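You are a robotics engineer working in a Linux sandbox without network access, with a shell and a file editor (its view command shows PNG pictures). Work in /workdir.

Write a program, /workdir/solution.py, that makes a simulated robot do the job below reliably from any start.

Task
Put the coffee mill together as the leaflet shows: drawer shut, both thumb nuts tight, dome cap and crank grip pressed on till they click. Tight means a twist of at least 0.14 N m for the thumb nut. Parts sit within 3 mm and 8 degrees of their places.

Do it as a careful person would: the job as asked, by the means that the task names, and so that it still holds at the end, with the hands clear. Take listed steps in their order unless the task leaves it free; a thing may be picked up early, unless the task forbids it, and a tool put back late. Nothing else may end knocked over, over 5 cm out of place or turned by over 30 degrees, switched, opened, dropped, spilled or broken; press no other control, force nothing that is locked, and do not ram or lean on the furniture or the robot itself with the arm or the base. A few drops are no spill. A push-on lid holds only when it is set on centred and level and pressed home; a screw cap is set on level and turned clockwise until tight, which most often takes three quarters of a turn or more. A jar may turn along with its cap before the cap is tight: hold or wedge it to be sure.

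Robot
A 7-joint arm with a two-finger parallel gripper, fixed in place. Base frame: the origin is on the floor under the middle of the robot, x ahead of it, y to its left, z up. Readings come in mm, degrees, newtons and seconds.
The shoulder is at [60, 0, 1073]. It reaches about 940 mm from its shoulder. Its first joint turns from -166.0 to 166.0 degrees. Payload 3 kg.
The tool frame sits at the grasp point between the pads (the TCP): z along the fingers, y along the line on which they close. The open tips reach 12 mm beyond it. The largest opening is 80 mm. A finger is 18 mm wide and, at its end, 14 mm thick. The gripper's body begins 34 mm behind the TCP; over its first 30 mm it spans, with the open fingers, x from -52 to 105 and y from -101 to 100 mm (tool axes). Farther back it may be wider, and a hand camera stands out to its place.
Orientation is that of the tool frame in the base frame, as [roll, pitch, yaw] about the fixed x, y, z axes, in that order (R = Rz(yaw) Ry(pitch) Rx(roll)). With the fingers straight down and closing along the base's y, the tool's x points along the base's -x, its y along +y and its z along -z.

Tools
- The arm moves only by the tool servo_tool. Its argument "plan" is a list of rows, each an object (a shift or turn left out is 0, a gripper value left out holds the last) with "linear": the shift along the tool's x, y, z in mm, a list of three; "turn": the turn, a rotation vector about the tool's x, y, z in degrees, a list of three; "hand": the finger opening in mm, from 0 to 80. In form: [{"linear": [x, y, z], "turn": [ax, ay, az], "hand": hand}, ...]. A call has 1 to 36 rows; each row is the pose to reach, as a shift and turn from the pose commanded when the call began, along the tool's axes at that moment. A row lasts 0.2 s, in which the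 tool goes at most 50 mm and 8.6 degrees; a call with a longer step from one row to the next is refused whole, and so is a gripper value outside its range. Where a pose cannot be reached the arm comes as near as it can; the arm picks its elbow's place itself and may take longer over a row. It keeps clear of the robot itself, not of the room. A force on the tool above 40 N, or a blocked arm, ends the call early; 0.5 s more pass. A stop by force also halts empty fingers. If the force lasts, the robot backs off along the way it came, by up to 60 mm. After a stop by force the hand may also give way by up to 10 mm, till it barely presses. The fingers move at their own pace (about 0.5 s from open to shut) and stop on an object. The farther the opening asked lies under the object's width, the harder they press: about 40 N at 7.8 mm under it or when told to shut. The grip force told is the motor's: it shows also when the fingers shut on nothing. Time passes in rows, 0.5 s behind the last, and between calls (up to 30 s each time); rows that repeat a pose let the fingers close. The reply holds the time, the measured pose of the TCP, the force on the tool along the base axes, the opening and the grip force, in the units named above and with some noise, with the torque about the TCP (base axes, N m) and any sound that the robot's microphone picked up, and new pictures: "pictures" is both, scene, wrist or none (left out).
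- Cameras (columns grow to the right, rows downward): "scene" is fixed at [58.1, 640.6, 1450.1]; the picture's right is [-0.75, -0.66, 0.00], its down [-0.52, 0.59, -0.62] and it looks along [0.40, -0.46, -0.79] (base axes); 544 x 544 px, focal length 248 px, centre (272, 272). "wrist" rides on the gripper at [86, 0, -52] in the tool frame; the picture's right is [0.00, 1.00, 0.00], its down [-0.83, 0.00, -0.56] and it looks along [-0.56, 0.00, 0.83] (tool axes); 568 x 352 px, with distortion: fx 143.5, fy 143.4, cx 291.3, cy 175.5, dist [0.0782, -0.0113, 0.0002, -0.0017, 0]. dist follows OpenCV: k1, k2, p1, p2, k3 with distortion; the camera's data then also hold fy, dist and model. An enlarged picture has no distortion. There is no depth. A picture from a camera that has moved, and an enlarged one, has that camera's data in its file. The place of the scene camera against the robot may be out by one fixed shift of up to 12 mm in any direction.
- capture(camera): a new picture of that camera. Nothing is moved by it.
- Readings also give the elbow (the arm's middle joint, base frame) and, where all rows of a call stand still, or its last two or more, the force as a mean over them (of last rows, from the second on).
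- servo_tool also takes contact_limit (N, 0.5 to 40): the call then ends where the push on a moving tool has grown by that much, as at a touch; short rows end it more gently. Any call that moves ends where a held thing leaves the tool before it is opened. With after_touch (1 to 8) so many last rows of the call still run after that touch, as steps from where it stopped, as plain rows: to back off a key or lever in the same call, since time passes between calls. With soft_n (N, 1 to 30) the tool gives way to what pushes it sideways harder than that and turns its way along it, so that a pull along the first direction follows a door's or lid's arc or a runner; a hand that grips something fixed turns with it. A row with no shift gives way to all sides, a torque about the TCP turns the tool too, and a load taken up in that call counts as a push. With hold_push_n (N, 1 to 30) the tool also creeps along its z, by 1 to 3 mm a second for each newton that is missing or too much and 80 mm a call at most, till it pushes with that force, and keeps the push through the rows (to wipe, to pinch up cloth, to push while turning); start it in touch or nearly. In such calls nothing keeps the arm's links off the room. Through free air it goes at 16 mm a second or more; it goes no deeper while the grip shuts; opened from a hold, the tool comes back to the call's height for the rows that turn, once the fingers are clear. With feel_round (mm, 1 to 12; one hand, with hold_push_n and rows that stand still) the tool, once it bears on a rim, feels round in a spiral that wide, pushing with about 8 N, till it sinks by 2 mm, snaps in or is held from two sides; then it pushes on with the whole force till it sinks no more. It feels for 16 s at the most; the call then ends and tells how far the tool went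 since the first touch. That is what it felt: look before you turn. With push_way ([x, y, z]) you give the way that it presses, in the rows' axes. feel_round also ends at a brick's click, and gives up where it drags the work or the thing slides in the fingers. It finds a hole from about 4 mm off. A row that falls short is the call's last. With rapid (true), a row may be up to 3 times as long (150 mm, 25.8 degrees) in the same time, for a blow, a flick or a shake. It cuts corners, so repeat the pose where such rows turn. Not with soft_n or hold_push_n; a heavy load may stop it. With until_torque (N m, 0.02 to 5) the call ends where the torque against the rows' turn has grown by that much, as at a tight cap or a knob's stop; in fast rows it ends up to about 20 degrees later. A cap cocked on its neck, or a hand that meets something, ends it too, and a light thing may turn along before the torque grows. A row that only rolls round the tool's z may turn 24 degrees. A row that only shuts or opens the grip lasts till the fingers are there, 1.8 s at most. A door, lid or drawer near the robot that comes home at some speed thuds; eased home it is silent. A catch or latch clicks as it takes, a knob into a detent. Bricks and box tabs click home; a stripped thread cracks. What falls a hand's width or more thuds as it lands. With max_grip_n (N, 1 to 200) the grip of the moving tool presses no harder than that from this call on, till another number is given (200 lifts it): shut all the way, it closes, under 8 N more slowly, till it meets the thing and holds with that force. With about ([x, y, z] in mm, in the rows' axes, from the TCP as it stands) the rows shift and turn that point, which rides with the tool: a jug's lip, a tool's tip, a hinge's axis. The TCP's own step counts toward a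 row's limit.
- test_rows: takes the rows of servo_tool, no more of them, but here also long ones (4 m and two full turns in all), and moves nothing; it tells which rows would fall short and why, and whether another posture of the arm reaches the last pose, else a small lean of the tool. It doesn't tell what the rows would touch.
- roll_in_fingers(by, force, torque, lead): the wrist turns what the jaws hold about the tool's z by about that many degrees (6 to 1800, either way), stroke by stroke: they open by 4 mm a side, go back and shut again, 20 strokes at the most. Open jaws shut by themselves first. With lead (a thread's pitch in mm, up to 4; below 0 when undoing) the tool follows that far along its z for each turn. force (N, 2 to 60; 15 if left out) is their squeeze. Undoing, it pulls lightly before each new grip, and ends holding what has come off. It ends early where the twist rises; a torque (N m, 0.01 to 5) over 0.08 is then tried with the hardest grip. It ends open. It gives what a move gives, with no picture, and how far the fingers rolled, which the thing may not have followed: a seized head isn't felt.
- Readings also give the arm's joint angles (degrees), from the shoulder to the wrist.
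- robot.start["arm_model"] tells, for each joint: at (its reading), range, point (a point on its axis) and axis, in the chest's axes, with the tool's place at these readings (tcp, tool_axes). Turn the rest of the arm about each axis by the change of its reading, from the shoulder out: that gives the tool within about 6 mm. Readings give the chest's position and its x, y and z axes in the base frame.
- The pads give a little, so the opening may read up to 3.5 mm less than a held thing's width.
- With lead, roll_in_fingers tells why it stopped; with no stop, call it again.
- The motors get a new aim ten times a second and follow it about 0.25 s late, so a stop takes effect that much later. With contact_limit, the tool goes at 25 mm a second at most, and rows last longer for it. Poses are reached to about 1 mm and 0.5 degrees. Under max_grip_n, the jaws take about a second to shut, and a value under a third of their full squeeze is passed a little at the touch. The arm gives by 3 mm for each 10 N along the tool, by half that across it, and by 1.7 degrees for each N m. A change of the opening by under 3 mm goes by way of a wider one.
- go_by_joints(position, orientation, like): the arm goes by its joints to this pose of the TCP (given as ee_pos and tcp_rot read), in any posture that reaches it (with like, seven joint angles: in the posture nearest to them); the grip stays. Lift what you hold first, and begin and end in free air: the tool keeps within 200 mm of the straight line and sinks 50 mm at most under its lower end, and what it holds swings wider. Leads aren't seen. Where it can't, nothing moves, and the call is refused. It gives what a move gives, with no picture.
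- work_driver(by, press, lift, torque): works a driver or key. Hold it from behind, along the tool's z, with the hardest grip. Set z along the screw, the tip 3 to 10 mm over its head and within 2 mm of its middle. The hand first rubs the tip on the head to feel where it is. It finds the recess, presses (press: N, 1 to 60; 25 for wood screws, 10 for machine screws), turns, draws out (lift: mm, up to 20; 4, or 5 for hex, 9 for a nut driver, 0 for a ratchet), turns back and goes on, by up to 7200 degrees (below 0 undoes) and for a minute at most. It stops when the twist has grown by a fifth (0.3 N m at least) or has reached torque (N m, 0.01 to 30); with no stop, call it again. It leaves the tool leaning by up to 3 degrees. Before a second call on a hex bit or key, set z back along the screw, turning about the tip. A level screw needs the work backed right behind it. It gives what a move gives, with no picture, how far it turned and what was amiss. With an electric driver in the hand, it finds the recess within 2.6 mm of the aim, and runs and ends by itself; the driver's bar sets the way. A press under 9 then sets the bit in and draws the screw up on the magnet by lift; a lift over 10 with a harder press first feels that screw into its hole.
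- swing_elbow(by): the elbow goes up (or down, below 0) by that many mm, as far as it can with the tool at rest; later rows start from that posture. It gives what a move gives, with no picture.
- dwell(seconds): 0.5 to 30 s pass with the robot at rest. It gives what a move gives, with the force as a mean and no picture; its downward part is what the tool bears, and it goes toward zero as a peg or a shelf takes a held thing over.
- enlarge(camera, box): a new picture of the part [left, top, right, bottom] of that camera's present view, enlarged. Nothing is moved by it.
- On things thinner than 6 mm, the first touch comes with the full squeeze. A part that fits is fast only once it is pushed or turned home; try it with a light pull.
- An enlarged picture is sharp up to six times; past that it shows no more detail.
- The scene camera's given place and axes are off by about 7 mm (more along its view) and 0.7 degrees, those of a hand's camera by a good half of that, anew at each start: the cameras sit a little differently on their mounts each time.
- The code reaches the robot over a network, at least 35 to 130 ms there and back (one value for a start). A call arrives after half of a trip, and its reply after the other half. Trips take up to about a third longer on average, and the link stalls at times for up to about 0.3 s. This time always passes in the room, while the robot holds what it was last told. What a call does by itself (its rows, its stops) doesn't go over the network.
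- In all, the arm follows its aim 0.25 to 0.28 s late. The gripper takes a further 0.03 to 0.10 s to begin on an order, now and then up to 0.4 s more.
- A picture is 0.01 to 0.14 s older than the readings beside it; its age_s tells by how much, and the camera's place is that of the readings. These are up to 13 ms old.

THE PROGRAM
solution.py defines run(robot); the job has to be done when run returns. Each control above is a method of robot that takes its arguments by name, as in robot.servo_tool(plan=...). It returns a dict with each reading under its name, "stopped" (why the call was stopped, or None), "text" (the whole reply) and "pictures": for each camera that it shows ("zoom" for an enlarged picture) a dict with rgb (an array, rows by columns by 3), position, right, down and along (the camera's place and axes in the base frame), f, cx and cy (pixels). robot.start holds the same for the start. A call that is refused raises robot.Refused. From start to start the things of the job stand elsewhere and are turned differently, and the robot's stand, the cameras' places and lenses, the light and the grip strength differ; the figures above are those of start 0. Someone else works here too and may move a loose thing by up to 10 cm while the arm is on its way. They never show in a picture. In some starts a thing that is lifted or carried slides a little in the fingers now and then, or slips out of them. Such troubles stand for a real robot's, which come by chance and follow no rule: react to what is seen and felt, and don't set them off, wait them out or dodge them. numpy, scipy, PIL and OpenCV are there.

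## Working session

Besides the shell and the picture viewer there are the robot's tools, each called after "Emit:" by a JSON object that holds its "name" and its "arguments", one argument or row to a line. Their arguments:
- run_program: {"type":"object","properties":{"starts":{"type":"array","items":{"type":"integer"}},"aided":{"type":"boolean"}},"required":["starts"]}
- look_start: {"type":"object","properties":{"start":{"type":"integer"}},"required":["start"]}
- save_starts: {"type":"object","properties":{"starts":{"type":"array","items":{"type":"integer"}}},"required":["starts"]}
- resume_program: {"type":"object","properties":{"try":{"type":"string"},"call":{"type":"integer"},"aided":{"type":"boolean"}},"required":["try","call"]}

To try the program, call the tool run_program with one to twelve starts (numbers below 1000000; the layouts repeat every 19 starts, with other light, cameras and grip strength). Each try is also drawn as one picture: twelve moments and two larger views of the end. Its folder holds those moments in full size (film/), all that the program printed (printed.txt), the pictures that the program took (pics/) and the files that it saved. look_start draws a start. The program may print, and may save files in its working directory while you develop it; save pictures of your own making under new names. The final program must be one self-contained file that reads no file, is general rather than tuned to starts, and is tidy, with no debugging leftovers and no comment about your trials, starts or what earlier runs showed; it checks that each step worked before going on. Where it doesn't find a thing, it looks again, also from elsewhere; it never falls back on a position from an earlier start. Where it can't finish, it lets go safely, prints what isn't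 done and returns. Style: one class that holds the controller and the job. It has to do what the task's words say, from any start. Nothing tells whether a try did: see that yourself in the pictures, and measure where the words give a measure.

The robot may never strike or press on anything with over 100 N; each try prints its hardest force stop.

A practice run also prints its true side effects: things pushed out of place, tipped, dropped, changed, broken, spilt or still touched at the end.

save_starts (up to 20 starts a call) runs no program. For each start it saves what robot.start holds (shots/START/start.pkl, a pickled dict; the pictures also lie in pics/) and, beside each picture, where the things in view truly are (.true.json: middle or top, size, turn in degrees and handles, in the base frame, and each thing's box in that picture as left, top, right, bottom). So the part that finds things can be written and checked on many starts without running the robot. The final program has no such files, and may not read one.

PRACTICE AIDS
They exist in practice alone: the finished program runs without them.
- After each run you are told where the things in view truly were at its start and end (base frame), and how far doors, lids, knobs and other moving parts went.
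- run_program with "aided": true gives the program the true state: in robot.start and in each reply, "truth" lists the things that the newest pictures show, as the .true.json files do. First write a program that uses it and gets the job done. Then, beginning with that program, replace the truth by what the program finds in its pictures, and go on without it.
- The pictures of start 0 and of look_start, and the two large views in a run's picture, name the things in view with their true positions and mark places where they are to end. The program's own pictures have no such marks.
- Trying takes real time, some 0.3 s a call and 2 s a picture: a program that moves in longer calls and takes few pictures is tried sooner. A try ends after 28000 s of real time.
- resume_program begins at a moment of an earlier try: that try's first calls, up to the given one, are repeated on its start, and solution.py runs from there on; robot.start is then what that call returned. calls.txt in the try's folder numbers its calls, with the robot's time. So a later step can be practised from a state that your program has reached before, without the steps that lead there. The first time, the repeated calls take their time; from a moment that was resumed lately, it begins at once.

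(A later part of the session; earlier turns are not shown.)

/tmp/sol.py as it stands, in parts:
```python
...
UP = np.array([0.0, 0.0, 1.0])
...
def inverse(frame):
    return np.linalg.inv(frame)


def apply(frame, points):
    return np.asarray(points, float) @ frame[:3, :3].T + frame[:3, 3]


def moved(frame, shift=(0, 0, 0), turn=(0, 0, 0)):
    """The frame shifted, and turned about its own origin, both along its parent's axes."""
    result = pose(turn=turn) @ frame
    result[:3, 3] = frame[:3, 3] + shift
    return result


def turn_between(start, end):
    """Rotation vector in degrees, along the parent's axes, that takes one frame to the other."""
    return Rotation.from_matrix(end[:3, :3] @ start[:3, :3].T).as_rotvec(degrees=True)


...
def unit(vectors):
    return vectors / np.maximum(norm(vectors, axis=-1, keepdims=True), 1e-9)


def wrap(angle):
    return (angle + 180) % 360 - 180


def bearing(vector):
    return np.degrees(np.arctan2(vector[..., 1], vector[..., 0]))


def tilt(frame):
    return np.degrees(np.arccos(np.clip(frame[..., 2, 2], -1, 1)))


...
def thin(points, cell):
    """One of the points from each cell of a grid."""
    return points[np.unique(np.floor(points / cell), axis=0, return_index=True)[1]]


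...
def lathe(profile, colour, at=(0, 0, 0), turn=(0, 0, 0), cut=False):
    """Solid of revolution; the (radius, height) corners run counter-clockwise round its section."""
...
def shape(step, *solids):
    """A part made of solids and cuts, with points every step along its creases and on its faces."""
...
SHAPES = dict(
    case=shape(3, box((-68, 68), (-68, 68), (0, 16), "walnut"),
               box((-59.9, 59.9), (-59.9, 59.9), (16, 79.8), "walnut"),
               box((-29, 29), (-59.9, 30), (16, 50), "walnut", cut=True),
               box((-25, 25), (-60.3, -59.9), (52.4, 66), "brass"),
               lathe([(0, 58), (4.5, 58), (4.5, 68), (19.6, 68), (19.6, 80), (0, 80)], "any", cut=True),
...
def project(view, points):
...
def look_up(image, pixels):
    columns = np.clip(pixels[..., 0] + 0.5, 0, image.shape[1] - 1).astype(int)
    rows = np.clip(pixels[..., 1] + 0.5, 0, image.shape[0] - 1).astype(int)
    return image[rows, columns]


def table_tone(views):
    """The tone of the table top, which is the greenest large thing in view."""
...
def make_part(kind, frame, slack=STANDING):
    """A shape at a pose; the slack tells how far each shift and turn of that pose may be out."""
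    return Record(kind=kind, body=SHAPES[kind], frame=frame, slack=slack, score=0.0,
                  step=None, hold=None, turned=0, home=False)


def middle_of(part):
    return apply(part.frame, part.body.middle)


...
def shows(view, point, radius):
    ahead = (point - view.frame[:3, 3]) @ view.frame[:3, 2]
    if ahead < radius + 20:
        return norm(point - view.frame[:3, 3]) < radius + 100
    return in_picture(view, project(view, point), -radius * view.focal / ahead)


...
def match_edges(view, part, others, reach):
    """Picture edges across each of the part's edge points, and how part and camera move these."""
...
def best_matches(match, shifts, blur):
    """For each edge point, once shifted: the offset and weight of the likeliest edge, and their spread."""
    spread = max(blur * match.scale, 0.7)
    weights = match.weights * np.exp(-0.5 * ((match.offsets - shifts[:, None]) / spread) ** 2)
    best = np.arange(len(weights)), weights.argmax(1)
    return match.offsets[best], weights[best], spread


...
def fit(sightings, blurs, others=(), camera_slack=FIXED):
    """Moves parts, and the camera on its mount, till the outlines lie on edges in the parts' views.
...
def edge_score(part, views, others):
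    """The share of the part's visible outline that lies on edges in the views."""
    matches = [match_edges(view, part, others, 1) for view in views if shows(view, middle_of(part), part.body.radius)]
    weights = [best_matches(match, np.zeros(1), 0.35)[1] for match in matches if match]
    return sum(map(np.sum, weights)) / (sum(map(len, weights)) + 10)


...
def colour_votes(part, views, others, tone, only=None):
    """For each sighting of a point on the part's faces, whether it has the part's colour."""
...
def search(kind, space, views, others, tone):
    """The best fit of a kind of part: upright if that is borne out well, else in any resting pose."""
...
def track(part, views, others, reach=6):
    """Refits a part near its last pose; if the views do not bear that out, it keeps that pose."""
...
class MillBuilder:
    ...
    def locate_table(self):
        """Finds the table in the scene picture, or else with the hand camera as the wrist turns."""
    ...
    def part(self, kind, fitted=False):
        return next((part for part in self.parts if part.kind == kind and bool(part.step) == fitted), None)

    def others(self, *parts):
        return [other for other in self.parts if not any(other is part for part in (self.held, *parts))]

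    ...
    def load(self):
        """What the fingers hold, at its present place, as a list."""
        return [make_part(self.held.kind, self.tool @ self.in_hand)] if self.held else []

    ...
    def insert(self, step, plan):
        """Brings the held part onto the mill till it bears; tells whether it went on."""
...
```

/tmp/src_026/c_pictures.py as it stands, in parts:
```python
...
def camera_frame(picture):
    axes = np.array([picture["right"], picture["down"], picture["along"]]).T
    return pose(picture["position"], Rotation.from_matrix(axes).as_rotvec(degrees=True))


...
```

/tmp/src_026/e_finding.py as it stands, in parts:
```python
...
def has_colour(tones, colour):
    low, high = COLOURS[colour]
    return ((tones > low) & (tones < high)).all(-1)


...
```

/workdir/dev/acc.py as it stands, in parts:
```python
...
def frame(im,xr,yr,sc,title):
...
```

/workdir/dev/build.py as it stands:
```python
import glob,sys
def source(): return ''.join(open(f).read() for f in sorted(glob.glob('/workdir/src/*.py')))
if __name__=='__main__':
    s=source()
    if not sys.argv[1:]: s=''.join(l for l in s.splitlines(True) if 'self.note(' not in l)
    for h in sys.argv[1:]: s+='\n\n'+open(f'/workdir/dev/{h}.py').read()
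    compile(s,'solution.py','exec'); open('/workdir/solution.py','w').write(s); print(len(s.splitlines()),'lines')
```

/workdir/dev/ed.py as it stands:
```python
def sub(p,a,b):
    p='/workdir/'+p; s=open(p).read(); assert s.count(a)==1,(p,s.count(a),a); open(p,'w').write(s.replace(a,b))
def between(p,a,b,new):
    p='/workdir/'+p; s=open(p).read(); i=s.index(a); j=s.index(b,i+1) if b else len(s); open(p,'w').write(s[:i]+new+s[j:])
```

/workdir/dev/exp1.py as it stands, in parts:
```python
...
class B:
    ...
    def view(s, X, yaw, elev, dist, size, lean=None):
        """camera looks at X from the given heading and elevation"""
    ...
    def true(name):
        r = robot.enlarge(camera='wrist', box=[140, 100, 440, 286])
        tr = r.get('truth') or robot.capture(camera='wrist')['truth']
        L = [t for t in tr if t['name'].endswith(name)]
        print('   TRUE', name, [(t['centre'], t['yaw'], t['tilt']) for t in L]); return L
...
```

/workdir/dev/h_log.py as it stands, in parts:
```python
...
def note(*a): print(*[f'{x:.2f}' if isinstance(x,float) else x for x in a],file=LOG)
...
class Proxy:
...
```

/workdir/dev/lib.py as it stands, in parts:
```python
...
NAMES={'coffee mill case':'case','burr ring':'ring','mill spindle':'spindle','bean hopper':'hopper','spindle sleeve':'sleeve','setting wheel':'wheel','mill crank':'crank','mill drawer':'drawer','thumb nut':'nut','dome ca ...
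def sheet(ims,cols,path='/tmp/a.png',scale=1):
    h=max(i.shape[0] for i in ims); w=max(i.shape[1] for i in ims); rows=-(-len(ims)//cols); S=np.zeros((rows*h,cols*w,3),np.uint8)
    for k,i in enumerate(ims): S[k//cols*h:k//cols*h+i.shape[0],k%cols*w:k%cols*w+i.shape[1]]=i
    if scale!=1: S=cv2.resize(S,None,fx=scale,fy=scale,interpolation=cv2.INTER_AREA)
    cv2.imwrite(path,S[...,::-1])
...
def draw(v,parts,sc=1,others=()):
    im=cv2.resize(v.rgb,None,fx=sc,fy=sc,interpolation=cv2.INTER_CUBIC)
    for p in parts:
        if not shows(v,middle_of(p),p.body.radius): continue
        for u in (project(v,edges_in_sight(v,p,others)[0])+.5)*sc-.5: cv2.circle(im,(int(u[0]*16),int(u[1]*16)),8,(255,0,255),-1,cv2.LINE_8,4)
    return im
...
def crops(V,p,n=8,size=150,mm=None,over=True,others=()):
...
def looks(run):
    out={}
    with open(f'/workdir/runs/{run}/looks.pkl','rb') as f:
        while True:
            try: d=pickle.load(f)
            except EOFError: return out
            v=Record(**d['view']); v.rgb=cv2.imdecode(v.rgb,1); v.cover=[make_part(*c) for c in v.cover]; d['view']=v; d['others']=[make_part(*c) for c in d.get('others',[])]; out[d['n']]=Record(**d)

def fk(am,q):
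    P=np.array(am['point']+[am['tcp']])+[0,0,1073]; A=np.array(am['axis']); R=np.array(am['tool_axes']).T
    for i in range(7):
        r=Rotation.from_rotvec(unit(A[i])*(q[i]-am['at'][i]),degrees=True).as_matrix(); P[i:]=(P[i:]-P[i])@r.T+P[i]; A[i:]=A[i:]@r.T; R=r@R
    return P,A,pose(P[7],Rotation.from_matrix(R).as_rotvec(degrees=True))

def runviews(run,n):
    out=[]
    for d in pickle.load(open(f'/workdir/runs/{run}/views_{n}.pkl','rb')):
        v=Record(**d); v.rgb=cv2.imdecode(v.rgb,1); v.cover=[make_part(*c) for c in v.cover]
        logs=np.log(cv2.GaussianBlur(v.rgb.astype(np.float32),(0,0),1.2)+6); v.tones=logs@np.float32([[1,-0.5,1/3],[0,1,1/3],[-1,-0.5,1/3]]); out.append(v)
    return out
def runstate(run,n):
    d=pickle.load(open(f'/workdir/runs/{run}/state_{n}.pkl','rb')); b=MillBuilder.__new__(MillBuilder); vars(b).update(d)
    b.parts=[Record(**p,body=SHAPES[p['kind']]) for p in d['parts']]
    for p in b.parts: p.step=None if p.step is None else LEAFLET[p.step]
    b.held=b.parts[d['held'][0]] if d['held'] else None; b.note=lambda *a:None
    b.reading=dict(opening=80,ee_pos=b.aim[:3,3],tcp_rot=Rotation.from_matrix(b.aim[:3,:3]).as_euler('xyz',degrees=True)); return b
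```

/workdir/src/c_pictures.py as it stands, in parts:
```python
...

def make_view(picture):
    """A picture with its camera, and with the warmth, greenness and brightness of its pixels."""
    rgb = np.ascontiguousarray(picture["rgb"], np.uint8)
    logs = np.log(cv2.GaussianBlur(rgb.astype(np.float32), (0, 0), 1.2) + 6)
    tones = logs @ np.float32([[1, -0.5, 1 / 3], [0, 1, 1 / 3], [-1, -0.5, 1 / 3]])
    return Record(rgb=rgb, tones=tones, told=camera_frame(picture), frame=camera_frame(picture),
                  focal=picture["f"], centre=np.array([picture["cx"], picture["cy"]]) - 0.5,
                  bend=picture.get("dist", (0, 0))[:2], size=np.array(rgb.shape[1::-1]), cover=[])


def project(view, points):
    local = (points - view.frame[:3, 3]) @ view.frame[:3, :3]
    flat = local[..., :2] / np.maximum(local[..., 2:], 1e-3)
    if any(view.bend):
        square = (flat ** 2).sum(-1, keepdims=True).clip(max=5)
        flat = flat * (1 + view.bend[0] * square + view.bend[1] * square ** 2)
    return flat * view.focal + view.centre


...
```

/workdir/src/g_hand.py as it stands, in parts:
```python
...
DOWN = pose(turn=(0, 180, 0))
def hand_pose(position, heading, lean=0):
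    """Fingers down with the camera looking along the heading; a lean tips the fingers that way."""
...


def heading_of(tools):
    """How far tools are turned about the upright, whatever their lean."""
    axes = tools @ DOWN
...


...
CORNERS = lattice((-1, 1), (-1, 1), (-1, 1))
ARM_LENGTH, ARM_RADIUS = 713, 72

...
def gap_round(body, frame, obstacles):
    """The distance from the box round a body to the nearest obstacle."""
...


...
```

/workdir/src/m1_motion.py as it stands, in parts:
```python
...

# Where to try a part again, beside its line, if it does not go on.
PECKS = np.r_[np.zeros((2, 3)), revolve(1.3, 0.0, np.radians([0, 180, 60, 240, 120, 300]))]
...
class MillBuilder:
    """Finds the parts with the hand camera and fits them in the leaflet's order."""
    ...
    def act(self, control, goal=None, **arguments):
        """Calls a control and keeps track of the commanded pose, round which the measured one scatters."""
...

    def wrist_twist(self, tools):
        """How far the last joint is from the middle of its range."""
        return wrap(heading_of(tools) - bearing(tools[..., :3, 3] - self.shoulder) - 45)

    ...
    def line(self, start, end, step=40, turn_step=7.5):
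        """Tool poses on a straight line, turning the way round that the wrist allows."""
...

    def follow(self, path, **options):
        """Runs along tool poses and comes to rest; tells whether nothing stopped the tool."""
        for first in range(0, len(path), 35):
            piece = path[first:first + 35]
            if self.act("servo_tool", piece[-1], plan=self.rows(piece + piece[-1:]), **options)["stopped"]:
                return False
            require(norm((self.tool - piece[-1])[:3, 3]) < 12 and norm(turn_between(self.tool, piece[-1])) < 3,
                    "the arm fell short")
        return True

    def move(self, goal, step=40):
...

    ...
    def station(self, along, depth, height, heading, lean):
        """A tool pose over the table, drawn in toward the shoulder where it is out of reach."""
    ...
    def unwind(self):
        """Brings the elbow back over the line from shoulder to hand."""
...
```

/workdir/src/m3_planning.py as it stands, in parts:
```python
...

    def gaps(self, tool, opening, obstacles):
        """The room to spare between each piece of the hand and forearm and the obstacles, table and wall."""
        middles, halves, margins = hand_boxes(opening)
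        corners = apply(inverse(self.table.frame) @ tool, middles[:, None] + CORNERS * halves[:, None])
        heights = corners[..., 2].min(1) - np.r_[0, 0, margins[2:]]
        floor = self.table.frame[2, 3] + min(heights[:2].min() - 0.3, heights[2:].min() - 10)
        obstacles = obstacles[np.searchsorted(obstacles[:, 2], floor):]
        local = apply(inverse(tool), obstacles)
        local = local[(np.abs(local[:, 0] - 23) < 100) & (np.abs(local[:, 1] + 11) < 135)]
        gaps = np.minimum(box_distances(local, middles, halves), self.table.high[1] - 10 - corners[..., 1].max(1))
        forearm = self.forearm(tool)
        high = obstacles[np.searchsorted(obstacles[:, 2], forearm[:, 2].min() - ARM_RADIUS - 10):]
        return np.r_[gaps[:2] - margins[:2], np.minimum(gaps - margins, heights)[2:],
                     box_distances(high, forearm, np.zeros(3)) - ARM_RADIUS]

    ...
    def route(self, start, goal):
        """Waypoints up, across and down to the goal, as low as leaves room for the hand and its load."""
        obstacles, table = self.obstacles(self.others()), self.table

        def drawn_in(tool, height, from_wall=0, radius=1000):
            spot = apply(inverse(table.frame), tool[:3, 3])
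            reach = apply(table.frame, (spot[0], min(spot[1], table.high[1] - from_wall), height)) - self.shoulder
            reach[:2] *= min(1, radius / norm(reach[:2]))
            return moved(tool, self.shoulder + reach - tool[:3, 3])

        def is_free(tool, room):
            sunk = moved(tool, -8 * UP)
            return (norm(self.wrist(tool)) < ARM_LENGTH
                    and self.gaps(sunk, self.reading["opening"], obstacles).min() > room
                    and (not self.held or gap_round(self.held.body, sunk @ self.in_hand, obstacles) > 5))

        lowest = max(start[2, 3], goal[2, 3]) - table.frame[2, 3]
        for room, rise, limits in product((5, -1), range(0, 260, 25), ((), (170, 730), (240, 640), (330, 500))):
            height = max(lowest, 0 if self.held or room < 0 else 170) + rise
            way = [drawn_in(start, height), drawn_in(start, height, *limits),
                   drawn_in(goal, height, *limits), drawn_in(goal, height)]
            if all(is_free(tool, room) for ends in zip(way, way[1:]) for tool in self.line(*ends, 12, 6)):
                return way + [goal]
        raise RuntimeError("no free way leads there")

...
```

```bash
cd /workdir && export OMP_NUM_THREADS=1 OPENBLAS_NUM_THREADS=1 && cat > /tmp/t.py <<'EOF'
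import sys,re; sys.path.insert(0,'/workdir/dev')
from lib import *
am=pickle.load(open('/workdir/shots/0/start.pkl','rb'))['arm_model']; S=np.array([60,0,1073.])
def posture(tools):
    along=tools[...,:3,2]; flange=tools[...,:3,3]-207*along-S
    u=unit(np.cross(along,np.cross(UP,flange)))
    for k in range(3):
        wrist=flange-88*u; r=norm(wrist,axis=-1,keepdims=True)
        dip=np.arccos(np.clip((r**2+392.8**2-326.6**2)/(2*r*392.8),-1,1))+.2116
        f=unit(wrist)*np.cos(dip)-unit(np.cross(wrist,np.cross(UP,wrist)))*np.sin(dip)
        if k==0: bend=np.degrees(np.arctan2((f*u).sum(-1),(f*along).sum(-1)))
        u=unit(f-(f*along).sum(-1,keepdims=True)*along)
    l=np.einsum('...i,...ij->...j',u,tools[...,:3,:3])
    return r[...,0],bend,np.degrees(np.arccos((f*along).sum(-1))),-wrap(bearing(-l)-45)-45
rows=[]
for d in glob.glob('/workdir/runs/02[67]_start*'):
    Q=np.array([[int(x) for x in m.group(1).split()[:7]] for l in open(d+'/log.txt') if (m:=re.search(r' q ([-0-9 ]+)',l))]); Q=thin(Q,25)
    for q in Q:
        T=fk(am,q)[2]
        if tilt(T@DOWN)>20: rows.append([*q,tilt(T@DOWN),*posture(T)])
R=np.array(rows); R=R[np.argsort(R[:,9])]; print(len(R)); print('q1..q7 lean r bend q6 q7')
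for r in R[::6]: print(*np.rint(r).astype(int))
EOF
python3 /tmp/t.py | paste - - 
```

```text
155	q1..q7 lean r bend q6 q7
-13 53 49 127 -162 23 -67 43 464 -48 22 7	88 39 -27 130 38 -26 7 47 482 -30 21 -213
32 10 -6 122 -154 0 -25 48 408 -24 15 10	31 -8 -12 141 -128 3 -52 49 327 -22 13 3
11 19 0 114 -128 -4 -55 45 421 -18 17 -2	15 23 15 119 -101 14 -72 42 462 -15 14 -35
79 25 -46 133 -75 26 -46 48 431 -7 41 -41	13 11 17 124 -73 14 -98 42 450 -2 13 -75
50 23 2 112 -72 23 -85 42 519 2 22 -79	46 57 -39 93 -37 19 -80 48 612 6 38 -61
-78 33 109 152 -69 32 53 24 301 11 12 18	47 36 6 90 -58 29 -102 42 607 15 27 -101
78 4 -50 138 -35 25 76 25 410 21 27 81	113 -6 -75 147 -54 34 107 24 354 22 30 103
23 60 -2 68 -56 40 -84 42 672 27 41 -82	25 46 -5 73 17 39 -27 24 661 38 38 -25
16 42 7 96 -56 61 -49 42 591 52 58 -51	15 30 10 98 -51 69 -58 42 584 64 66 -60
52 21 -2 109 -46 76 -49 48 544 75 76 -49	18 37 -18 88 51 89 45 48 617 83 84 49
17 37 -18 80 51 94 51 48 641 89 89 55	-22 49 44 81 11 83 62 48 646 92 92 47
-6 62 24 71 5 91 34 49 669 94 94 24	-1 24 43 113 -10 98 12 48 526 97 97 1
31 24 41 103 -31 106 -15 48 563 101 101 -24	-9 46 27 74 9 103 38 48 662 107 106 29
```

```bash
cd /workdir && export OMP_NUM_THREADS=1 OPENBLAS_NUM_THREADS=1 && cat > dev/bias.py <<'EOF'
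import sys,re,collections,os; sys.path.insert(0,'/workdir/dev')
from lib import *
def holdviews(pat='02[67]'):
    H=collections.defaultdict(list)
    for d in sorted(glob.glob(f'/workdir/runs/{pat}_start*')):
        if os.path.exists(d+'/looks.pkl'):
            last=-99
            for n,l in looks(d[14:]).items():
                if l.tag=='hold':
                    l.first=n-last>15; last=n; l.run=d[14:]; H[l.kind].append(l)
    return H
def free_fit(l):
    p=make_part(l.kind,l.after,(3,.5,3,1,8,1)); fit([(p,[l.view])],(.8,.5,.3,.2,.2,.2)); p.score=edge_score(p,[l.view],[]); return p
def true_mid(l):
    m=apply(l.tool,middle_of(make_part(l.kind,l.after))); t=[x['centre'] for x in l.truth if NAMES.get(x['name'])==l.kind]
    return apply(inverse(l.tool),min(t,key=lambda c:norm(m-c))) if t else None
if __name__=='__main__':
  H=holdviews()
  for k,L in H.items():
    E=[];F=[]
    for l in L[:50]:
        p=free_fit(l); way=unit(middle_of(p)-l.view.frame[:3,3]); up=np.cross(way,[0,1,0]); t=true_mid(l)
        if t is not None and norm(t-middle_of(p))<6: E.append(np.array([way,up,[0,1,0]])@(middle_of(p)-t))
        if l.first: F.append(np.array([way,up,[0,1,0]])@(middle_of(p)-middle_of(make_part(k,l.before))))
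    print(k,len(E),'vs truth',np.median(E,0),np.std(E,0),'vs grasp',len(F),np.median(F,0),np.std(F,0))
  ims=[draw(l.view,[free_fit(l)])[::-1,::-1][:,110:460] for k in ('nut','cap','grip') for l in H[k][::len(H[k])//4][:4]]; sheet(ims,4,scale=.9)
EOF
python3 dev/bias.py
```

```text
drawer 50 vs truth [-0.26  0.36  0.1 ] [0.63 0.75 0.56] vs grasp 17 [-0.04 -0.03  0.03] [0.56 0.38 0.18]
ring 45 vs truth [-0.52  0.37  0.25] [0.6  0.42 0.52] vs grasp 15 [-0.18  0.03 -0.01] [0.32 0.19 0.17]
spindle 42 vs truth [ 0.22  1.03 -0.19] [0.72 0.57 0.55] vs grasp 14 [ 0.12 -0.11 -0.02] [0.54 0.25 0.12]
hopper 44 vs truth [-0.81 -0.25 -0.01] [0.44 0.62 0.5 ] vs grasp 17 [0.01 0.12 0.06] [0.26 0.36 0.14]
nut 50 vs truth [1.37 0.86 0.08] [0.92 0.42 0.54] vs grasp 14 [ 1.74  0.29 -0.  ] [0.61 0.24 0.17]
sleeve 33 vs truth [-0.13  0.41  0.33] [0.58 0.52 0.63] vs grasp 10 [0.09 0.05 0.03] [0.3  0.19 0.1 ]
wheel 35 vs truth [-0.73  0.56  0.43] [0.56 0.63 0.52] vs grasp 10 [-0.48  0.    0.06] [0.22 0.25 0.1 ]
crank 28 vs truth [-0.09  0.5   0.08] [1.02 0.56 0.4 ] vs grasp 10 [-0.48 -0.08  0.09] [2.21 0.94 1.23]
cap 38 vs truth [-0.79  0.83  0.17] [1.   0.6  0.52] vs grasp 9 [-1.72  0.58  0.02] [0.6  0.33 0.18]
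grip 30 vs truth [0.54 0.12 0.26] [0.57 0.54 0.32] vs grasp 9 [1.15 0.17 0.02] [0.54 0.28 0.14]
```

View /tmp/a.png

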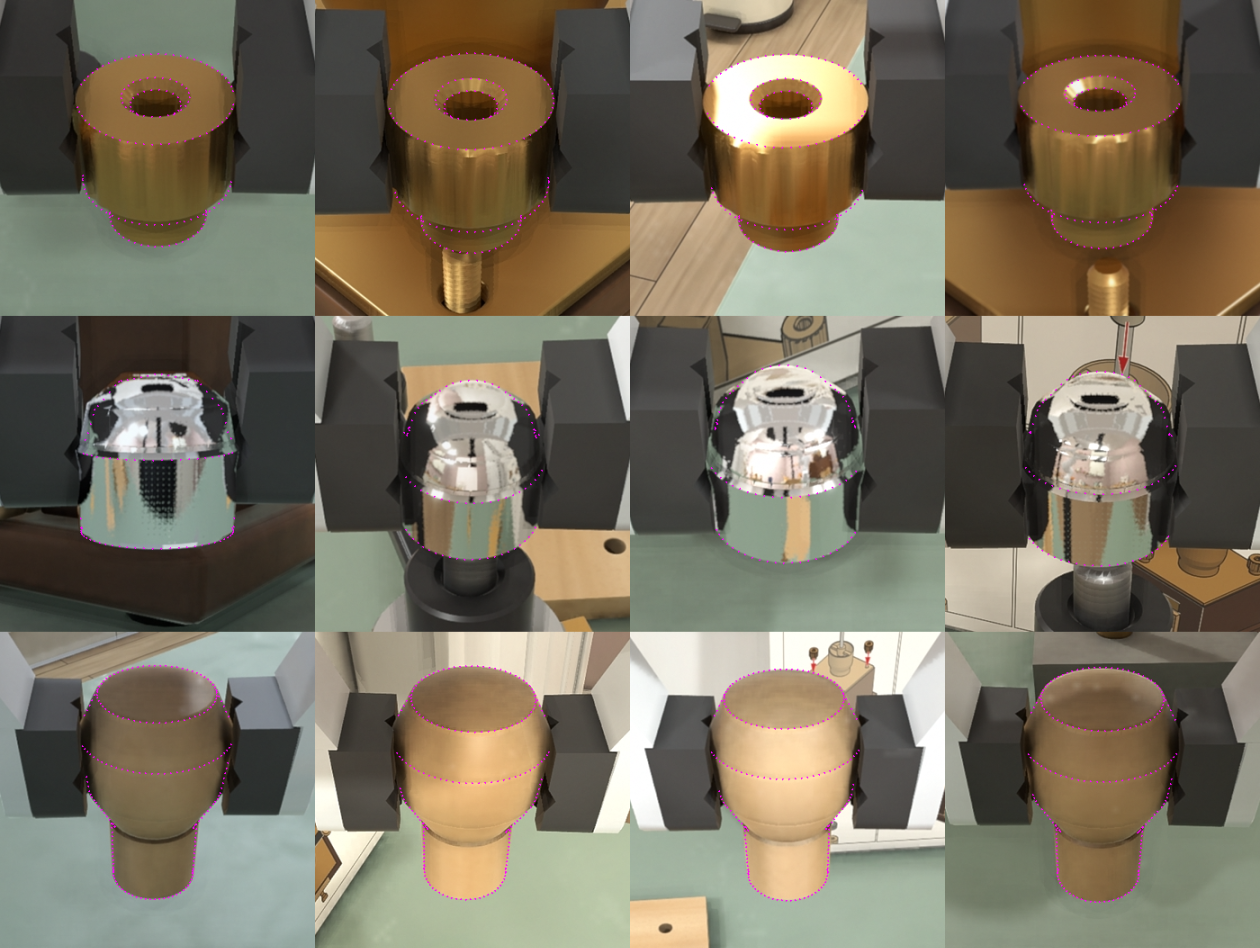

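```bash
cd /workdir && export OMP_NUM_THREADS=1 OPENBLAS_NUM_THREADS=1 && cat > /tmp/t.py <<'EOF'
import sys; sys.path.insert(0,'/workdir/dev')
from bias import *
H=holdviews()
M=dict(nut=(lambda a,b,c,d,e,f,g,h:[(3.2,1),(4.3,0),(a,0),(a,b),(c,b),(h,17),(d,18),(e,18),(f,g)],[7,6.1,10,9.75,4.3,3.2,17,10.1],'brass'),
 cap=(lambda a,b,c,d,e,f,g,h,i:[(0,0),(a,0),(a,b),(c,d),(e,f),(g,h),(0,i)],[9.5,9.3,8.4,10.5,7.4,13.4,4.5,16.2,17],'steel'),
 grip=(lambda a,b,c,d,e,f,g,h,i:[(0,0),(a,0),(b,c),(d,e),(f,g),(h,i),(0,39)],[8.8,8.5,14.3,12.5,21.5,13.4,31.3,9.7,37.3],'beech'))
for k in sys.argv[1:]:
    f,x,col=M[k]; x=np.array(x,float); L=[l for l in H[k] if l.first and norm(turn_between(l.before,l.after))<5]
    def ev(x):
        SHAPES[k]=shape(1,lathe(f(*x),col)); S=[];B=[];P=[]
        for l in L:
            p=make_part(k,l.before,(3,.5,3,1,8,1)); fit([(p,[l.view])],(.8,.4,.2,.2)); m=match_edges(l.view,p,[],1); S.append(best_matches(m,np.zeros(1),.15)[1].mean())
            way=unit(middle_of(p)-l.view.frame[:3,3]); B.append(way@(middle_of(p)-middle_of(make_part(k,l.before)))); P.append(turn_between(l.before,p.frame)[1])
        return np.mean(S)-.03*np.mean(B)**2-.02*np.mean(P)**2*(k!='cap'),np.mean(S),np.mean(B),np.std(B),np.mean(P)
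    best=ev(x); print(k,np.array(best))
    for step in (.3,.3,.15,.15,.07):
        for i in range(len(x)):
            for sg in (1,-1):
                y=x.copy(); y[i]+=sg*step; e=ev(y)
                if e[0]>best[0]+.001: best,x=e,y; break
    print(k,np.array(best),[tuple(round(float(v),2) for v in c) for c in f(*x)],flush=True)
EOF
python3 /tmp/t.py nut grip & python3 /tmp/t.py cap; wait; python3 - <<'EOF'
import json,glob
for t in json.load(open(glob.glob('/workdir/shots/4/pics/*scene.true.json')[0])):
    if t['name'] in('thumb nut','dome cap','crank grip'): print(t)
EOF
```

```text
cap [ 0.54  0.57 -0.92  0.3  -2.29]
cap [ 0.66  0.67 -0.1   0.32 -0.65] [(0.0, 0.0), (9.5, 0.0), (9.5, 9.3), (9.0, 10.8), (7.62, 13.4), (4.8, 16.2), (0.0, 17.23)]
nut [ 0.52  0.58  0.92  0.59 -1.37]
nut [ 0.73  0.74  0.44  0.69 -0.11] [(3.2, 1.0), (4.3, 0.0), (6.7, 0.0), (6.7, 6.92), (10.0, 6.92), (10.55, 17.0), (9.98, 18.0), (4.38, 18.0), (3.27, 17.0)]
grip [ 0.46  0.49  0.64  0.54 -0.75]
grip [0.72 0.72 0.21 0.5  0.38] [(0.0, 0.0), (8.95, 0.0), (8.88, 14.52), (13.02, 21.65), (13.33, 31.3), (10.0, 36.48), (0.0, 39.0)]Traceback (most recent call last):
  File "<stdin>", line 3, in <module>
TypeError: string indices must be integers, not 'str'
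```

```bash
cd /workdir && export OMP_NUM_THREADS=1 OPENBLAS_NUM_THREADS=1 && cat > /tmp/e.py <<'EOF'
import sys; sys.path.insert(0,'/workdir/dev')
from ed import *
between('src/b_shapes.py','    grip=shape','    ring=shape','''    grip=shape(1, lathe([(0, 0), (8.9, 0), (8.9, 14.5), (13, 21.6), (13.3, 31.3), (10, 36.5), (0, 39)], "beech")),
    nut=shape(1, lathe([(3.25, 1), (4.35, 0), (6.7, 0), (6.7, 6.9), (9.95, 6.9), (9.95, 18), (4.35, 18), (3.25, 17)],
                       "brass")),
''')
between('src/b_shapes.py','    cap=shape','    pads=shape','''    cap=shape(1, lathe([(0, 0), (9.5, 0), (9.5, 9.3), (9, 10.8), (7.6, 13.4), (4.8, 16.2), (0, 17.2)], "steel")),
''')
EOF
python3 /tmp/e.py; python3 dev/bias.py | grep -E "nut|cap|grip"; cat > /tmp/t.py <<'EOF'
import sys; sys.path.insert(0,'/workdir/dev')
from lib import *
R='027_start9'; b=runstate(R,623); V=runviews(R,489); b.tone=table_tone(V); ims=[]
for k in ('sleeve','nut'):
    p=b.part(k); o=b.others(p); track(p,V,o); v=colour_votes(p,V,o,b.tone); print(k,middle_of(p),tilt(p.frame),p.score,v.mean(),len(v)); ims+=crops(V,p,8,160,others=o)
    T=np.array([look_up(v.tones,project(v,apply(p.frame,(6.5,0,12))))-b.tone for v in V if shows(v,middle_of(p),0)]); print(T.T)
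sheet(ims,8)
EOF
python3 /tmp/t.py
```

```text
nut 50 vs truth [0.42 0.73 0.1 ] [0.57 0.42 0.54] vs grasp 14 [0.7  0.15 0.  ] [0.89 0.25 0.18]
cap 38 vs truth [0.27 0.82 0.11] [0.78 0.62 0.48] vs grasp 9 [-0.24  0.52 -0.01] [0.8  0.36 0.13]
grip 30 vs truth [-0.21  0.51  0.23] [0.47 0.54 0.31] vs grasp 9 [0.19 0.6  0.04] [0.5  0.28 0.13]
sleeve [184.66 497.2  746.6 ] 0.00021590178268690805 0.5905116890115075 0.34328358208955223 335
[[ 0.06 -0.02 -0.04 -0.05]
 [-0.1  -0.09 -0.1  -0.1 ]
 [-1.03  0.35  0.39  0.4 ]]
nut [421.42 406.55 750.53] 90.53427326441972 0.5341134260914987 0.8116591928251121 892
[[ 0.04  0.04  0.37  0.58  0.62  0.8   0.7   0.65  0.61  0.82]
 [-0.08 -0.09  0.02  0.05  0.03  0.04  0.04  0.06  0.06  0.04]
 [-0.7  -0.85  0.12  0.05  0.04 -0.09  0.02  0.06  0.08 -0.16]]
```

View /tmp/a.png

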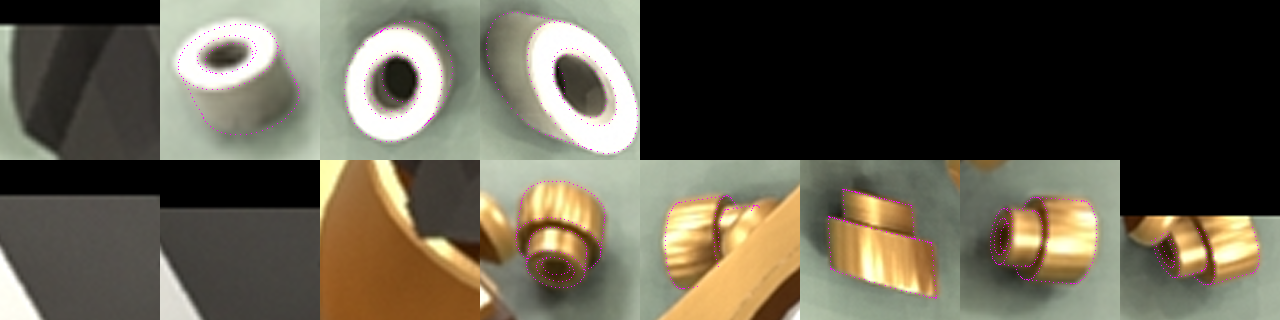

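```bash
cd /workdir && export OMP_NUM_THREADS=1 OPENBLAS_NUM_THREADS=1 && cat > /tmp/e.py <<'EOF'
import sys; sys.path.insert(0,'/workdir/dev')
from ed import *
between('src/c_pictures.py','def make_view','def project','''def tones_of(rgb):
    """The warmth, greenness and brightness of each pixel; burnt-out ones get a greenness of -1."""
    smooth = cv2.GaussianBlur(rgb.astype(np.float32), (0, 0), 1.2)
    tones = np.log(smooth + 6) @ np.float32([[1, -0.5, 1 / 3], [0, 1, 1 / 3], [-1, -0.5, 1 / 3]])
    tones[(smooth.min(-1) > 225) & (smooth.max(-1) > 250), 1] = -1
    return tones


def make_view(picture):
    """A picture with its camera, both as told and as corrected."""
    rgb = np.ascontiguousarray(picture["rgb"], np.uint8)
    return Record(rgb=rgb, tones=tones_of(rgb), told=camera_frame(picture), frame=camera_frame(picture),
                  focal=picture["f"], centre=np.array([picture["cx"], picture["cy"]]) - 0.5,
                  bend=picture.get("dist", (0, 0))[:2], size=np.array(rgb.shape[1::-1]), cover=[])


''')
sub('src/e_finding.py','''    return ((tones > low) & (tones < high)).all(-1)''','''    burnt_out = (tones[..., 1] < -0.9) & (colour in ("beech", "steel", "nylon"))
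    return ((tones > low) & (tones < high)).all(-1) | burnt_out''')
sub('dev/lib.py',"logs=np.log(cv2.GaussianBlur(v.rgb.astype(np.float32),(0,0),1.2)+6); v.tones=logs@np.float32([[1,-0.5,1/3],[0,1,1/3],[-1,-0.5,1/3]]);","v.tones=tones_of(v.rgb);")
between('src/m3_planning.py','    def wrist','    def gaps','''    def posture(self, tools):
        """The arm with its elbow up: its wrist's place and stretch, its forearm's way, its wrist's bend and twist."""
        along = tools[..., :3, 2]
        flange = tools[..., :3, 3] - HAND_LENGTH * along - self.shoulder
        outward, bends = unit(np.cross(along, np.cross(UP, flange))), []
        for _ in range(2):
            wrist = flange - WRIST_OFFSET * outward
            stretch = norm(wrist, axis=-1, keepdims=True)
            dip = np.arccos(np.clip((stretch ** 2 + FOREARM ** 2 - UPPER_ARM ** 2) / (2 * stretch * FOREARM), -1, 1))
            forearm = (wrist / stretch * np.cos(dip + FOREARM_SET)
                       - unit(np.cross(wrist, np.cross(UP, wrist))) * np.sin(dip + FOREARM_SET))
            bends.append(np.degrees(np.arctan2((forearm * outward).sum(-1), (forearm * along).sum(-1))))
            outward = unit(np.cross(along, np.cross(forearm, along)))
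        return Record(wrist=self.shoulder + wrist, stretch=stretch[..., 0], forearm=forearm, bend=bends[0],
                      twist=wrap(bearing(np.einsum("...i,...ij->...j", outward, tools[..., :3, :3])) + 135))

    def forearm(self, tool):
        """Middles of balls round the forearm, which bulges to the left."""
        arm = self.posture(tool)
        ways = [-arm.forearm, unit(np.cross(arm.forearm, tool[:3, 2]))]
        return arm.wrist + np.array([(0, 0), (70, 0), (140, 20), (0, 78), (70, 60)]) @ ways

    def strain(self, tools):
        """How awkward poses are for the arm; infinite where they are out of reach."""
        arm = self.posture(tools)
        twist = np.maximum(np.abs(self.wrist_twist(tools)), np.abs(arm.twist) + np.maximum(0, 30 - arm.bend))
        excess = [(twist - 115) / 20, (arm.stretch - 670) / 12, (350 - arm.stretch) / 20, (20 - arm.bend) / 4]
        cost = tilt(tools @ DOWN) / 12 + np.maximum(0, excess).sum(0)
        for failed in self.shunned:
            near = norm((tools - failed)[..., :2, 3], axis=-1) < 40
            cost = cost + 30 * (near & (norm((tools - failed)[..., :3, :3], axis=(-2, -1)) < 0.6))
        return np.where((twist < 153) & (arm.stretch > 250) & (arm.stretch < ARM_LENGTH), cost, np.inf)

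''')
sub('src/g_hand.py','ARM_LENGTH, ARM_RADIUS = 713, 72','''UPPER_ARM, FOREARM, FOREARM_SET, WRIST_OFFSET, HAND_LENGTH = 326.6, 392.8, np.radians(12.1), 88, 207
ARM_LENGTH, ARM_RADIUS = 713, 72''')
between('src/m3_planning.py','        def drawn_in','        raise RuntimeError("no free way','''        def drawn_in(tool, height, from_wall=0, radius=1000, upright=False):
            spot = apply(inverse(table.frame), tool[:3, 3])
            reach = apply(table.frame, (spot[0], min(spot[1], table.high[1] - from_wall), height)) - self.shoulder
            reach[:2] *= min(1, radius / norm(reach[:2]))
            tool = hand_pose(tool[:3, 3], heading_of(tool)) if upright else tool
            return moved(tool, self.shoulder + reach - tool[:3, 3])

        def is_free(tool, room, bend):
            sunk, arm = moved(tool, -8 * UP), self.posture(tool)
            return (arm.stretch < ARM_LENGTH and arm.bend > bend
                    and self.gaps(sunk, self.reading["opening"], obstacles).min() > room
                    and (not self.held or gap_round(self.held.body, sunk @ self.in_hand, obstacles) > 5))

        lowest = max(start[2, 3], goal[2, 3]) - table.frame[2, 3]
        for room, rise, detour in product((5, -1), range(0, 260, 25), DETOURS):
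            height = max(lowest, 0 if self.held or room < 0 else 170) + rise
            way = [drawn_in(start, height), drawn_in(start, height, *detour),
                   drawn_in(goal, height, *detour), drawn_in(goal, height)]
            bends = (-90, 8 if room > 0 and norm(start - goal) > 80 else -90, -90)
            if all(is_free(tool, room, bend) for *ends, bend in zip(way, way[1:], bends)
                   for tool in self.line(*ends, 12, 6)):
                return way + [goal]
''')
sub('src/m1_motion.py','# Where to try a part again','''# Ways to cross the table: how far from the wall, how near the shoulder, and whether with the hand upright.
DETOURS = [(), (170, 730), (170, 730, True), (240, 640), (240, 640, True), (330, 500), (330, 500, True)]

# Where to try a part again''')
EOF
python3 /tmp/e.py; cat > dev/h_b.py <<'EOF'
def run(robot):
    b=MillBuilder(Proxy(robot)); b.locate_table()
    def sw():
        try: r=b.act('swing_elbow',by=300); note('elbow',r['elbow'],{k:v for k,v in r.items() if 'elbow' in k or 'swung' in k})
        except robot.Refused as e: note('refused',e)
    b.move(b.station(0,200,330,0,0)); sw(); sw()
    for a in [(0,120,330,190,0),(100,60,330,-100,0),(0,200,330,-100,0),(0,40,330,180,0),(-100,150,330,180,-30),(100,60,330,-100,0),(100,200,330,90,40)]:
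        b.move(b.station(*a)); note('before',b.reading['elbow']); sw()
    b.unwind()
EOF
python3 dev/build.py h_log h_b; ls /tmp/w*.pkl | wc -l
```

```text
1825 lines
19
```

Emit:
{"name": "run_program", "arguments": {
  "starts": [11],
  "aided": true
}}

```text
start 11: the program ran to its end; ended at 63 s after 26 calls; force stops 0; side effects: none; picture: runs/028_start11/film.png
truly, at the start (base frame, mm): coffee mill case middle [437.0, 341.0, 787.0], turned -77.0 degrees; burr ring middle [466.0, 568.0, 750.0], turned 100.0 degrees; mill spindle middle [403.0, 509.0, 807.0], turned -45.0 degrees; bean hopper middle [623.0, 276.0, 769.0], turned -42.0 degrees; spindle sleeve middle [271.0, 414.0, 746.0], turned -128.0 degrees; setting wheel middle [379.0, 673.0, 744.0], turned -86.0 degrees; mill crank middle [557.0, 125.0, 750.0], turned 18.0 degrees; mill drawer middle [150.0, 567.0, 758.0], turned -17.0 degrees; thumb nut middle [525.0, 27.0, 749.0], turned -56.0 degrees; thumb nut middle [637.0, 76.0, 749.0], turned -5.0 degrees; dome cap middle [334.0, 535.0, 762.0], turned -60.0 degrees; crank grip middle [262.0, 353.0, 759.0], turned -89.0 degrees; leaflet middle [714.0, 391.0, 888.0], turned -43.0 degrees
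truly, at the end (base frame, mm): coffee mill case middle [437.0, 341.0, 787.0], turned -77.0 degrees; burr ring middle [466.0, 568.0, 750.0], turned 100.0 degrees; mill spindle middle [403.0, 509.0, 807.0], turned -45.0 degrees; bean hopper middle [623.0, 276.0, 769.0], turned -42.0 degrees; spindle sleeve middle [271.0, 414.0, 746.0], turned -128.0 degrees; setting wheel middle [379.0, 673.0, 744.0], turned -86.0 degrees; mill crank middle [557.0, 125.0, 750.0], turned 18.0 degrees; mill drawer middle [150.0, 567.0, 758.0], turned -17.0 degrees; thumb nut middle [525.0, 27.0, 749.0], turned -56.0 degrees; thumb nut middle [637.0, 76.0, 749.0], turned -5.0 degrees; dome cap middle [334.0, 535.0, 762.0], turned -60.0 degrees; crank grip middle [262.0, 353.0, 759.0], turned -89.0 degrees; parts block middle [343.0, 527.0, 747.0], turned -45.0 degrees; leaflet middle [714.0, 391.0, 888.0], turned -43.0 degrees
truly, parts that move: light switch rocker turns from -7 (shut) to 7 (open) degrees: 7 at the start, 7 to 7 on the way, 7 at the end
```

```bash
cd /workdir && export OMP_NUM_THREADS=1 OPENBLAS_NUM_THREADS=1 && sed 's/servo_tool//; s/F \[.*\] M [-0-9.]*//' runs/028_start11/log.txt | cut -c1-230; (timeout 560 python3 dev/pl.py 0 1 2 3 4 5 6 7 8 > /tmp/p1.txt & timeout 560 python3 dev/pl.py 9 10 11 12 13 14 15 16 17 18 > /tmp/p2.txt; wait); cat /tmp/p1.txt /tmp/p2.txt
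```

```text
  1 dwell 0 {'seconds': 0.5} 1.10 [436.5, 160.5, 1051.5]  o 79.80 q 23 -23 0 146 0 57 23  
  4  8  3.60 [424.0, 371.1, 1069.4]  o 79.80 q 36 -4 9 124 1 61 -1  
  5 swing_elbow 0 {'by': 300} 4.50 [424.1, 370.8, 1069.4]  o 79.80 q 36 -5 9 124 1 61 -1  
elbow [97.5, 43.3, 1394.8] {'elbow': [97.5, 43.3, 1394.8]}
  6 swing_elbow 0 {'by': 300} 5.40 [424.1, 370.8, 1069.4]  o 79.80 q 36 -5 9 124 1 61 -1  
elbow [98.8, 44.7, 1393.3] {'elbow': [98.8, 44.7, 1393.3]}
  7  27  11.40 [367.6, 313.3, 1070.9]  o 79.80 q 51 -19 -5 139 -2 60 -189  
before [50.7, -22.8, 1399.7]
  8 swing_elbow 0 {'by': 300} 12.30 [367.7, 313.3, 1070.8]  o 79.80 q 51 -19 -5 139 -2 60 -189  
elbow [50.7, -22.8, 1399.7] {'elbow': [50.7, -22.8, 1399.7]}
  9  36  20.10 [393.4, 216.4, 1069.8]  o 79.80 q 8 -28 24 145 12 62 48  
  10  7  22.10 [397.7, 201.8, 1070.1]  o 79.80 q -1 -31 30 146 17 63 86  
before [-41.8, 45.0, 1379.5]
  11 swing_elbow 0 {'by': 300} 23.20 [397.7, 201.9, 1069.8]  o 79.80 q 8 -29 21 146 11 62 91  
elbow [-29.9, 19.1, 1387.6] {'elbow': [-29.9, 19.1, 1387.6]}
  12  6  25.00 [423.3, 370.8, 1070.9]  o 79.80 q 11 -6 34 124 4 61 98  
before [86.5, 50.8, 1395.4]
  13 swing_elbow 0 {'by': 300} 25.90 [423.2, 370.7, 1070.9]  o 79.80 q 11 -6 34 124 4 61 98  
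elbow [86.5, 50.8, 1395.4] {'elbow': [86.5, 50.8, 1395.4]}
  14  36  33.60 [321.5, 263.2, 1070.1]  o 79.80 q 48 -31 -3 150 -2 62 -157  
  15  4  35.00 [312.7, 256.5, 1070.2]  o 79.80 q 53 -34 -7 151 -4 63 -177  
before [-2.9, -94.1, 1379.8]
  16 swing_elbow 0 {'by': 300} 35.90 [312.8, 256.5, 1070.2]  o 79.80 q 53 -34 -7 151 -4 63 -176  
elbow [-2.9, -94.1, 1379.8] {'elbow': [-2.9, -94.1, 1379.8]}
  17  6  37.70 [318.3, 404.8, 1069.0]  o 79.80 q 61 -22 -4 153 -3 19 -178  
before [43.3, -40.4, 1395.5]
  18 swing_elbow 0 {'by': 300} 38.60 [318.0, 404.9, 1069.1]  o 79.80 q 61 -22 -4 153 -3 19 -178  
elbow [43.3, -40.4, 1395.5] {'elbow': [43.3, -40.4, 1395.5]}
  19  36  46.40 [384.7, 234.2, 1070.1]  o 79.80 q 0 -28 32 142 20 67 37  
  20  8  48.60 [396.7, 201.6, 1070.4]  o 79.80 q -12 -36 39 145 24 66 80  
before [-57.7, 78.4, 1370.0]
  21 swing_elbow 0 {'by': 300} 50.30 [396.9, 201.5, 1070.2]  o 79.80 q 26 -27 4 146 2 61 98  
elbow [-5.6, -27.8, 1393.9] {'elbow': [-5.6, -27.8, 1393.9]}
  22  28  56.50 [495.4, 299.8, 1070.5]  o 79.80 q 120 -18 -92 121 24 66 -108  
before [181.9, -43.4, 1371.1]
  23 swing_elbow 0 {'by': 300} 57.50 [495.7, 300.0, 1069.4]  o 79.80 q 122 -12 -96 121 30 68 -113  
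elbow [164.7, -16.1, 1381.4] {'elbow': [164.7, -16.1, 1381.4]}
  24  13  60.70 [376.0, 321.2, 1070.7]  o 79.80 q 63 -17 -17 136 -6 60 5  
  25  2  61.70 [375.0, 320.9, 1060.3]  o 79.80 q 63 -17 -17 138 -6 59 4  
  26 go_by_joints 0  63.20 [375.0, 320.6, 1060.3]  o 79.80 q 41 -16 4 138 1 58 -1  
0 move 63 turn 80 r 588 lift 6 t 22 | dra 6/0 rin 5/24 spi 2/0 hop 12/42 nut 3/6 [90] nut 3/6 [90] sle 5/6 whe 6/24 cra 8/24 cap 1/0 gri 3/6
1 move 134 turn -20 r 589 lift 6 t 18 ASIDE:hopper | dra 10/0 rin 1/0 spi 2/0 hop 12/48 nut 1/0 [90] nut 3/6 [90] sle 6/12 whe 1/0 cra 5/0 cap 2/6 gri 3/5
2 move 63 turn -70 r 616 lift 6 t 19 | dra 6/12 rin 2/0 spi 2/0 hop 13/48 nut 2/6 [90] nut 2/6 [55] sle 5/6 whe 2/6 cra 8/0 cap 4/12 gri 3/10
3 move 72 turn -140 r 710 lift 21 t 20 ASIDE:nut | dra 4/0 rin 6/12 spi 3/6 hop 21/42 nut 3/6 [80] nut 2/0 [90] sle 14/36 whe 2/0 cra 2/0 cap 2/0 gri 2/3
4 move 63 turn -30 r 649 lift 6 t 21 ASIDE:nut | dra 5/0 rin 1/0 spi 2/0 hop 15/48 nut 2/0 [90] nut 2/0 [85] sle 5/6 whe 1/0 cra 4/6 cap 2/0 gri 2/3
5 move 20 turn -150 r 635 lift 6 t 21 | dra 9/6 rin 4/0 spi 2/0 hop 12/42 nut 2/6 [90] nut 2/0 [50] sle 14/42 whe 2/6 cra 4/6 cap 2/0 gri 2/3
9 move 0 turn -20 r 626 lift 6 t 19 | dra 5/0 rin 1/0 spi 2/0 hop 11/48 nut 2/0 [90] nut 3/0 [65] sle 5/6 whe 1/0 cra 5/6 cap 4/0 gri 2/3
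10 move 20 turn -20 r 580 lift 6 t 23 | dra 12/6 rin 9/30 spi 2/0 hop 14/42 nut 2/6 [90] nut 2/0 [90] sle 5/6 whe 3/12 cra 4/6 cap 5/18 gri 3/7
11 move 0 turn 0 r 508 lift 0 t 16 | dra 33/30 rin 3/0 spi 2/0 hop 13/48 nut 2/0 [90] nut 3/6 [65] sle 5/6 whe 1/0 cra 5/6 cap 2/0 gri 3/6
12 move 72 turn -170 r 526 lift 6 t 11 ASIDE:drawer | FINE0s dra NONE rin 3/6 spi 2/0 hop 12/42 nut 2/0 [90] nut 4/0 [90] sle 5/6 whe 1/0 cra 3/0 cap 3/6 gri 3/4
13 move 179 turn 0 r 483 lift 27 t 23 ASIDE:drawer | dra 11/6 rin 2/6 spi 2/0 hop 13/48 nut 2/0 [85] nut 3/12 [90] sle 6/12 whe 7/18 cra 4/0 cap 2/0 gri 2/3
14 move 40 turn -40 r 547 lift 6 t 31 | dra 3/6 rin 4/24 spi 2/0 hop 12/42 nut 2/0 [90] nut 8/36 [85] sle 5/6 whe 7/18 cra 12/24 cap 2/0 gri 2/3
15 move 45 turn -130 r 564 lift 6 t 34 | dra 9/6 rin 6/6 spi 2/0 hop 12/48 nut 2/0 [90] nut 2/0 [90] sle 6/6 whe 2/0 cra 5/18 cap 2/0 gri 3/9
16 move 0 turn 0 r 665 lift 0 t 13 | dra 6/0 rin 4/6 spi 2/0 hop 16/42 nut 1/0 [90] nut 3/6 [90] sle 6/12 whe 1/0 cra 2/0 cap 3/0 gri 3/5
17 move 28 turn -90 r 658 lift 6 t 16 | dra 5/0 rin 2/6 spi 4/6 hop 14/42 nut 12/24 [90] nut 3/0 [90] sle 8/30 whe 3/0 cra 3/0 cap 2/0 gri 2/3
18 move 0 turn 0 r 599 lift 0 t 21 | dra 7/6 rin 3/0 spi 2/0 hop 12/48 nut 3/0 [30] nut 4/0 [90] sle 5/6 whe 1/0 cra 3/6 cap 2/0 gri 3/3Traceback (most recent call last):
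  File "/workdir/dev/pl.py", line 12, in <module>
    if not pl: t0=time.time(); pl=b.plan_step(step,part,site,mill+loose,True); out.append(f'FINE{time.time()-t0:.0f}s'+(f'(off {pl.offset[1,3]:.0f} st {norm(b.wrist(pl.pick@pl.offset)):.0f})' if pl else ''))
                                                                                                                                                             ^^^^^^^
AttributeError: 'MillBuilder' object has no attribute 'wrist'. Did you mean: 'rise'?
```

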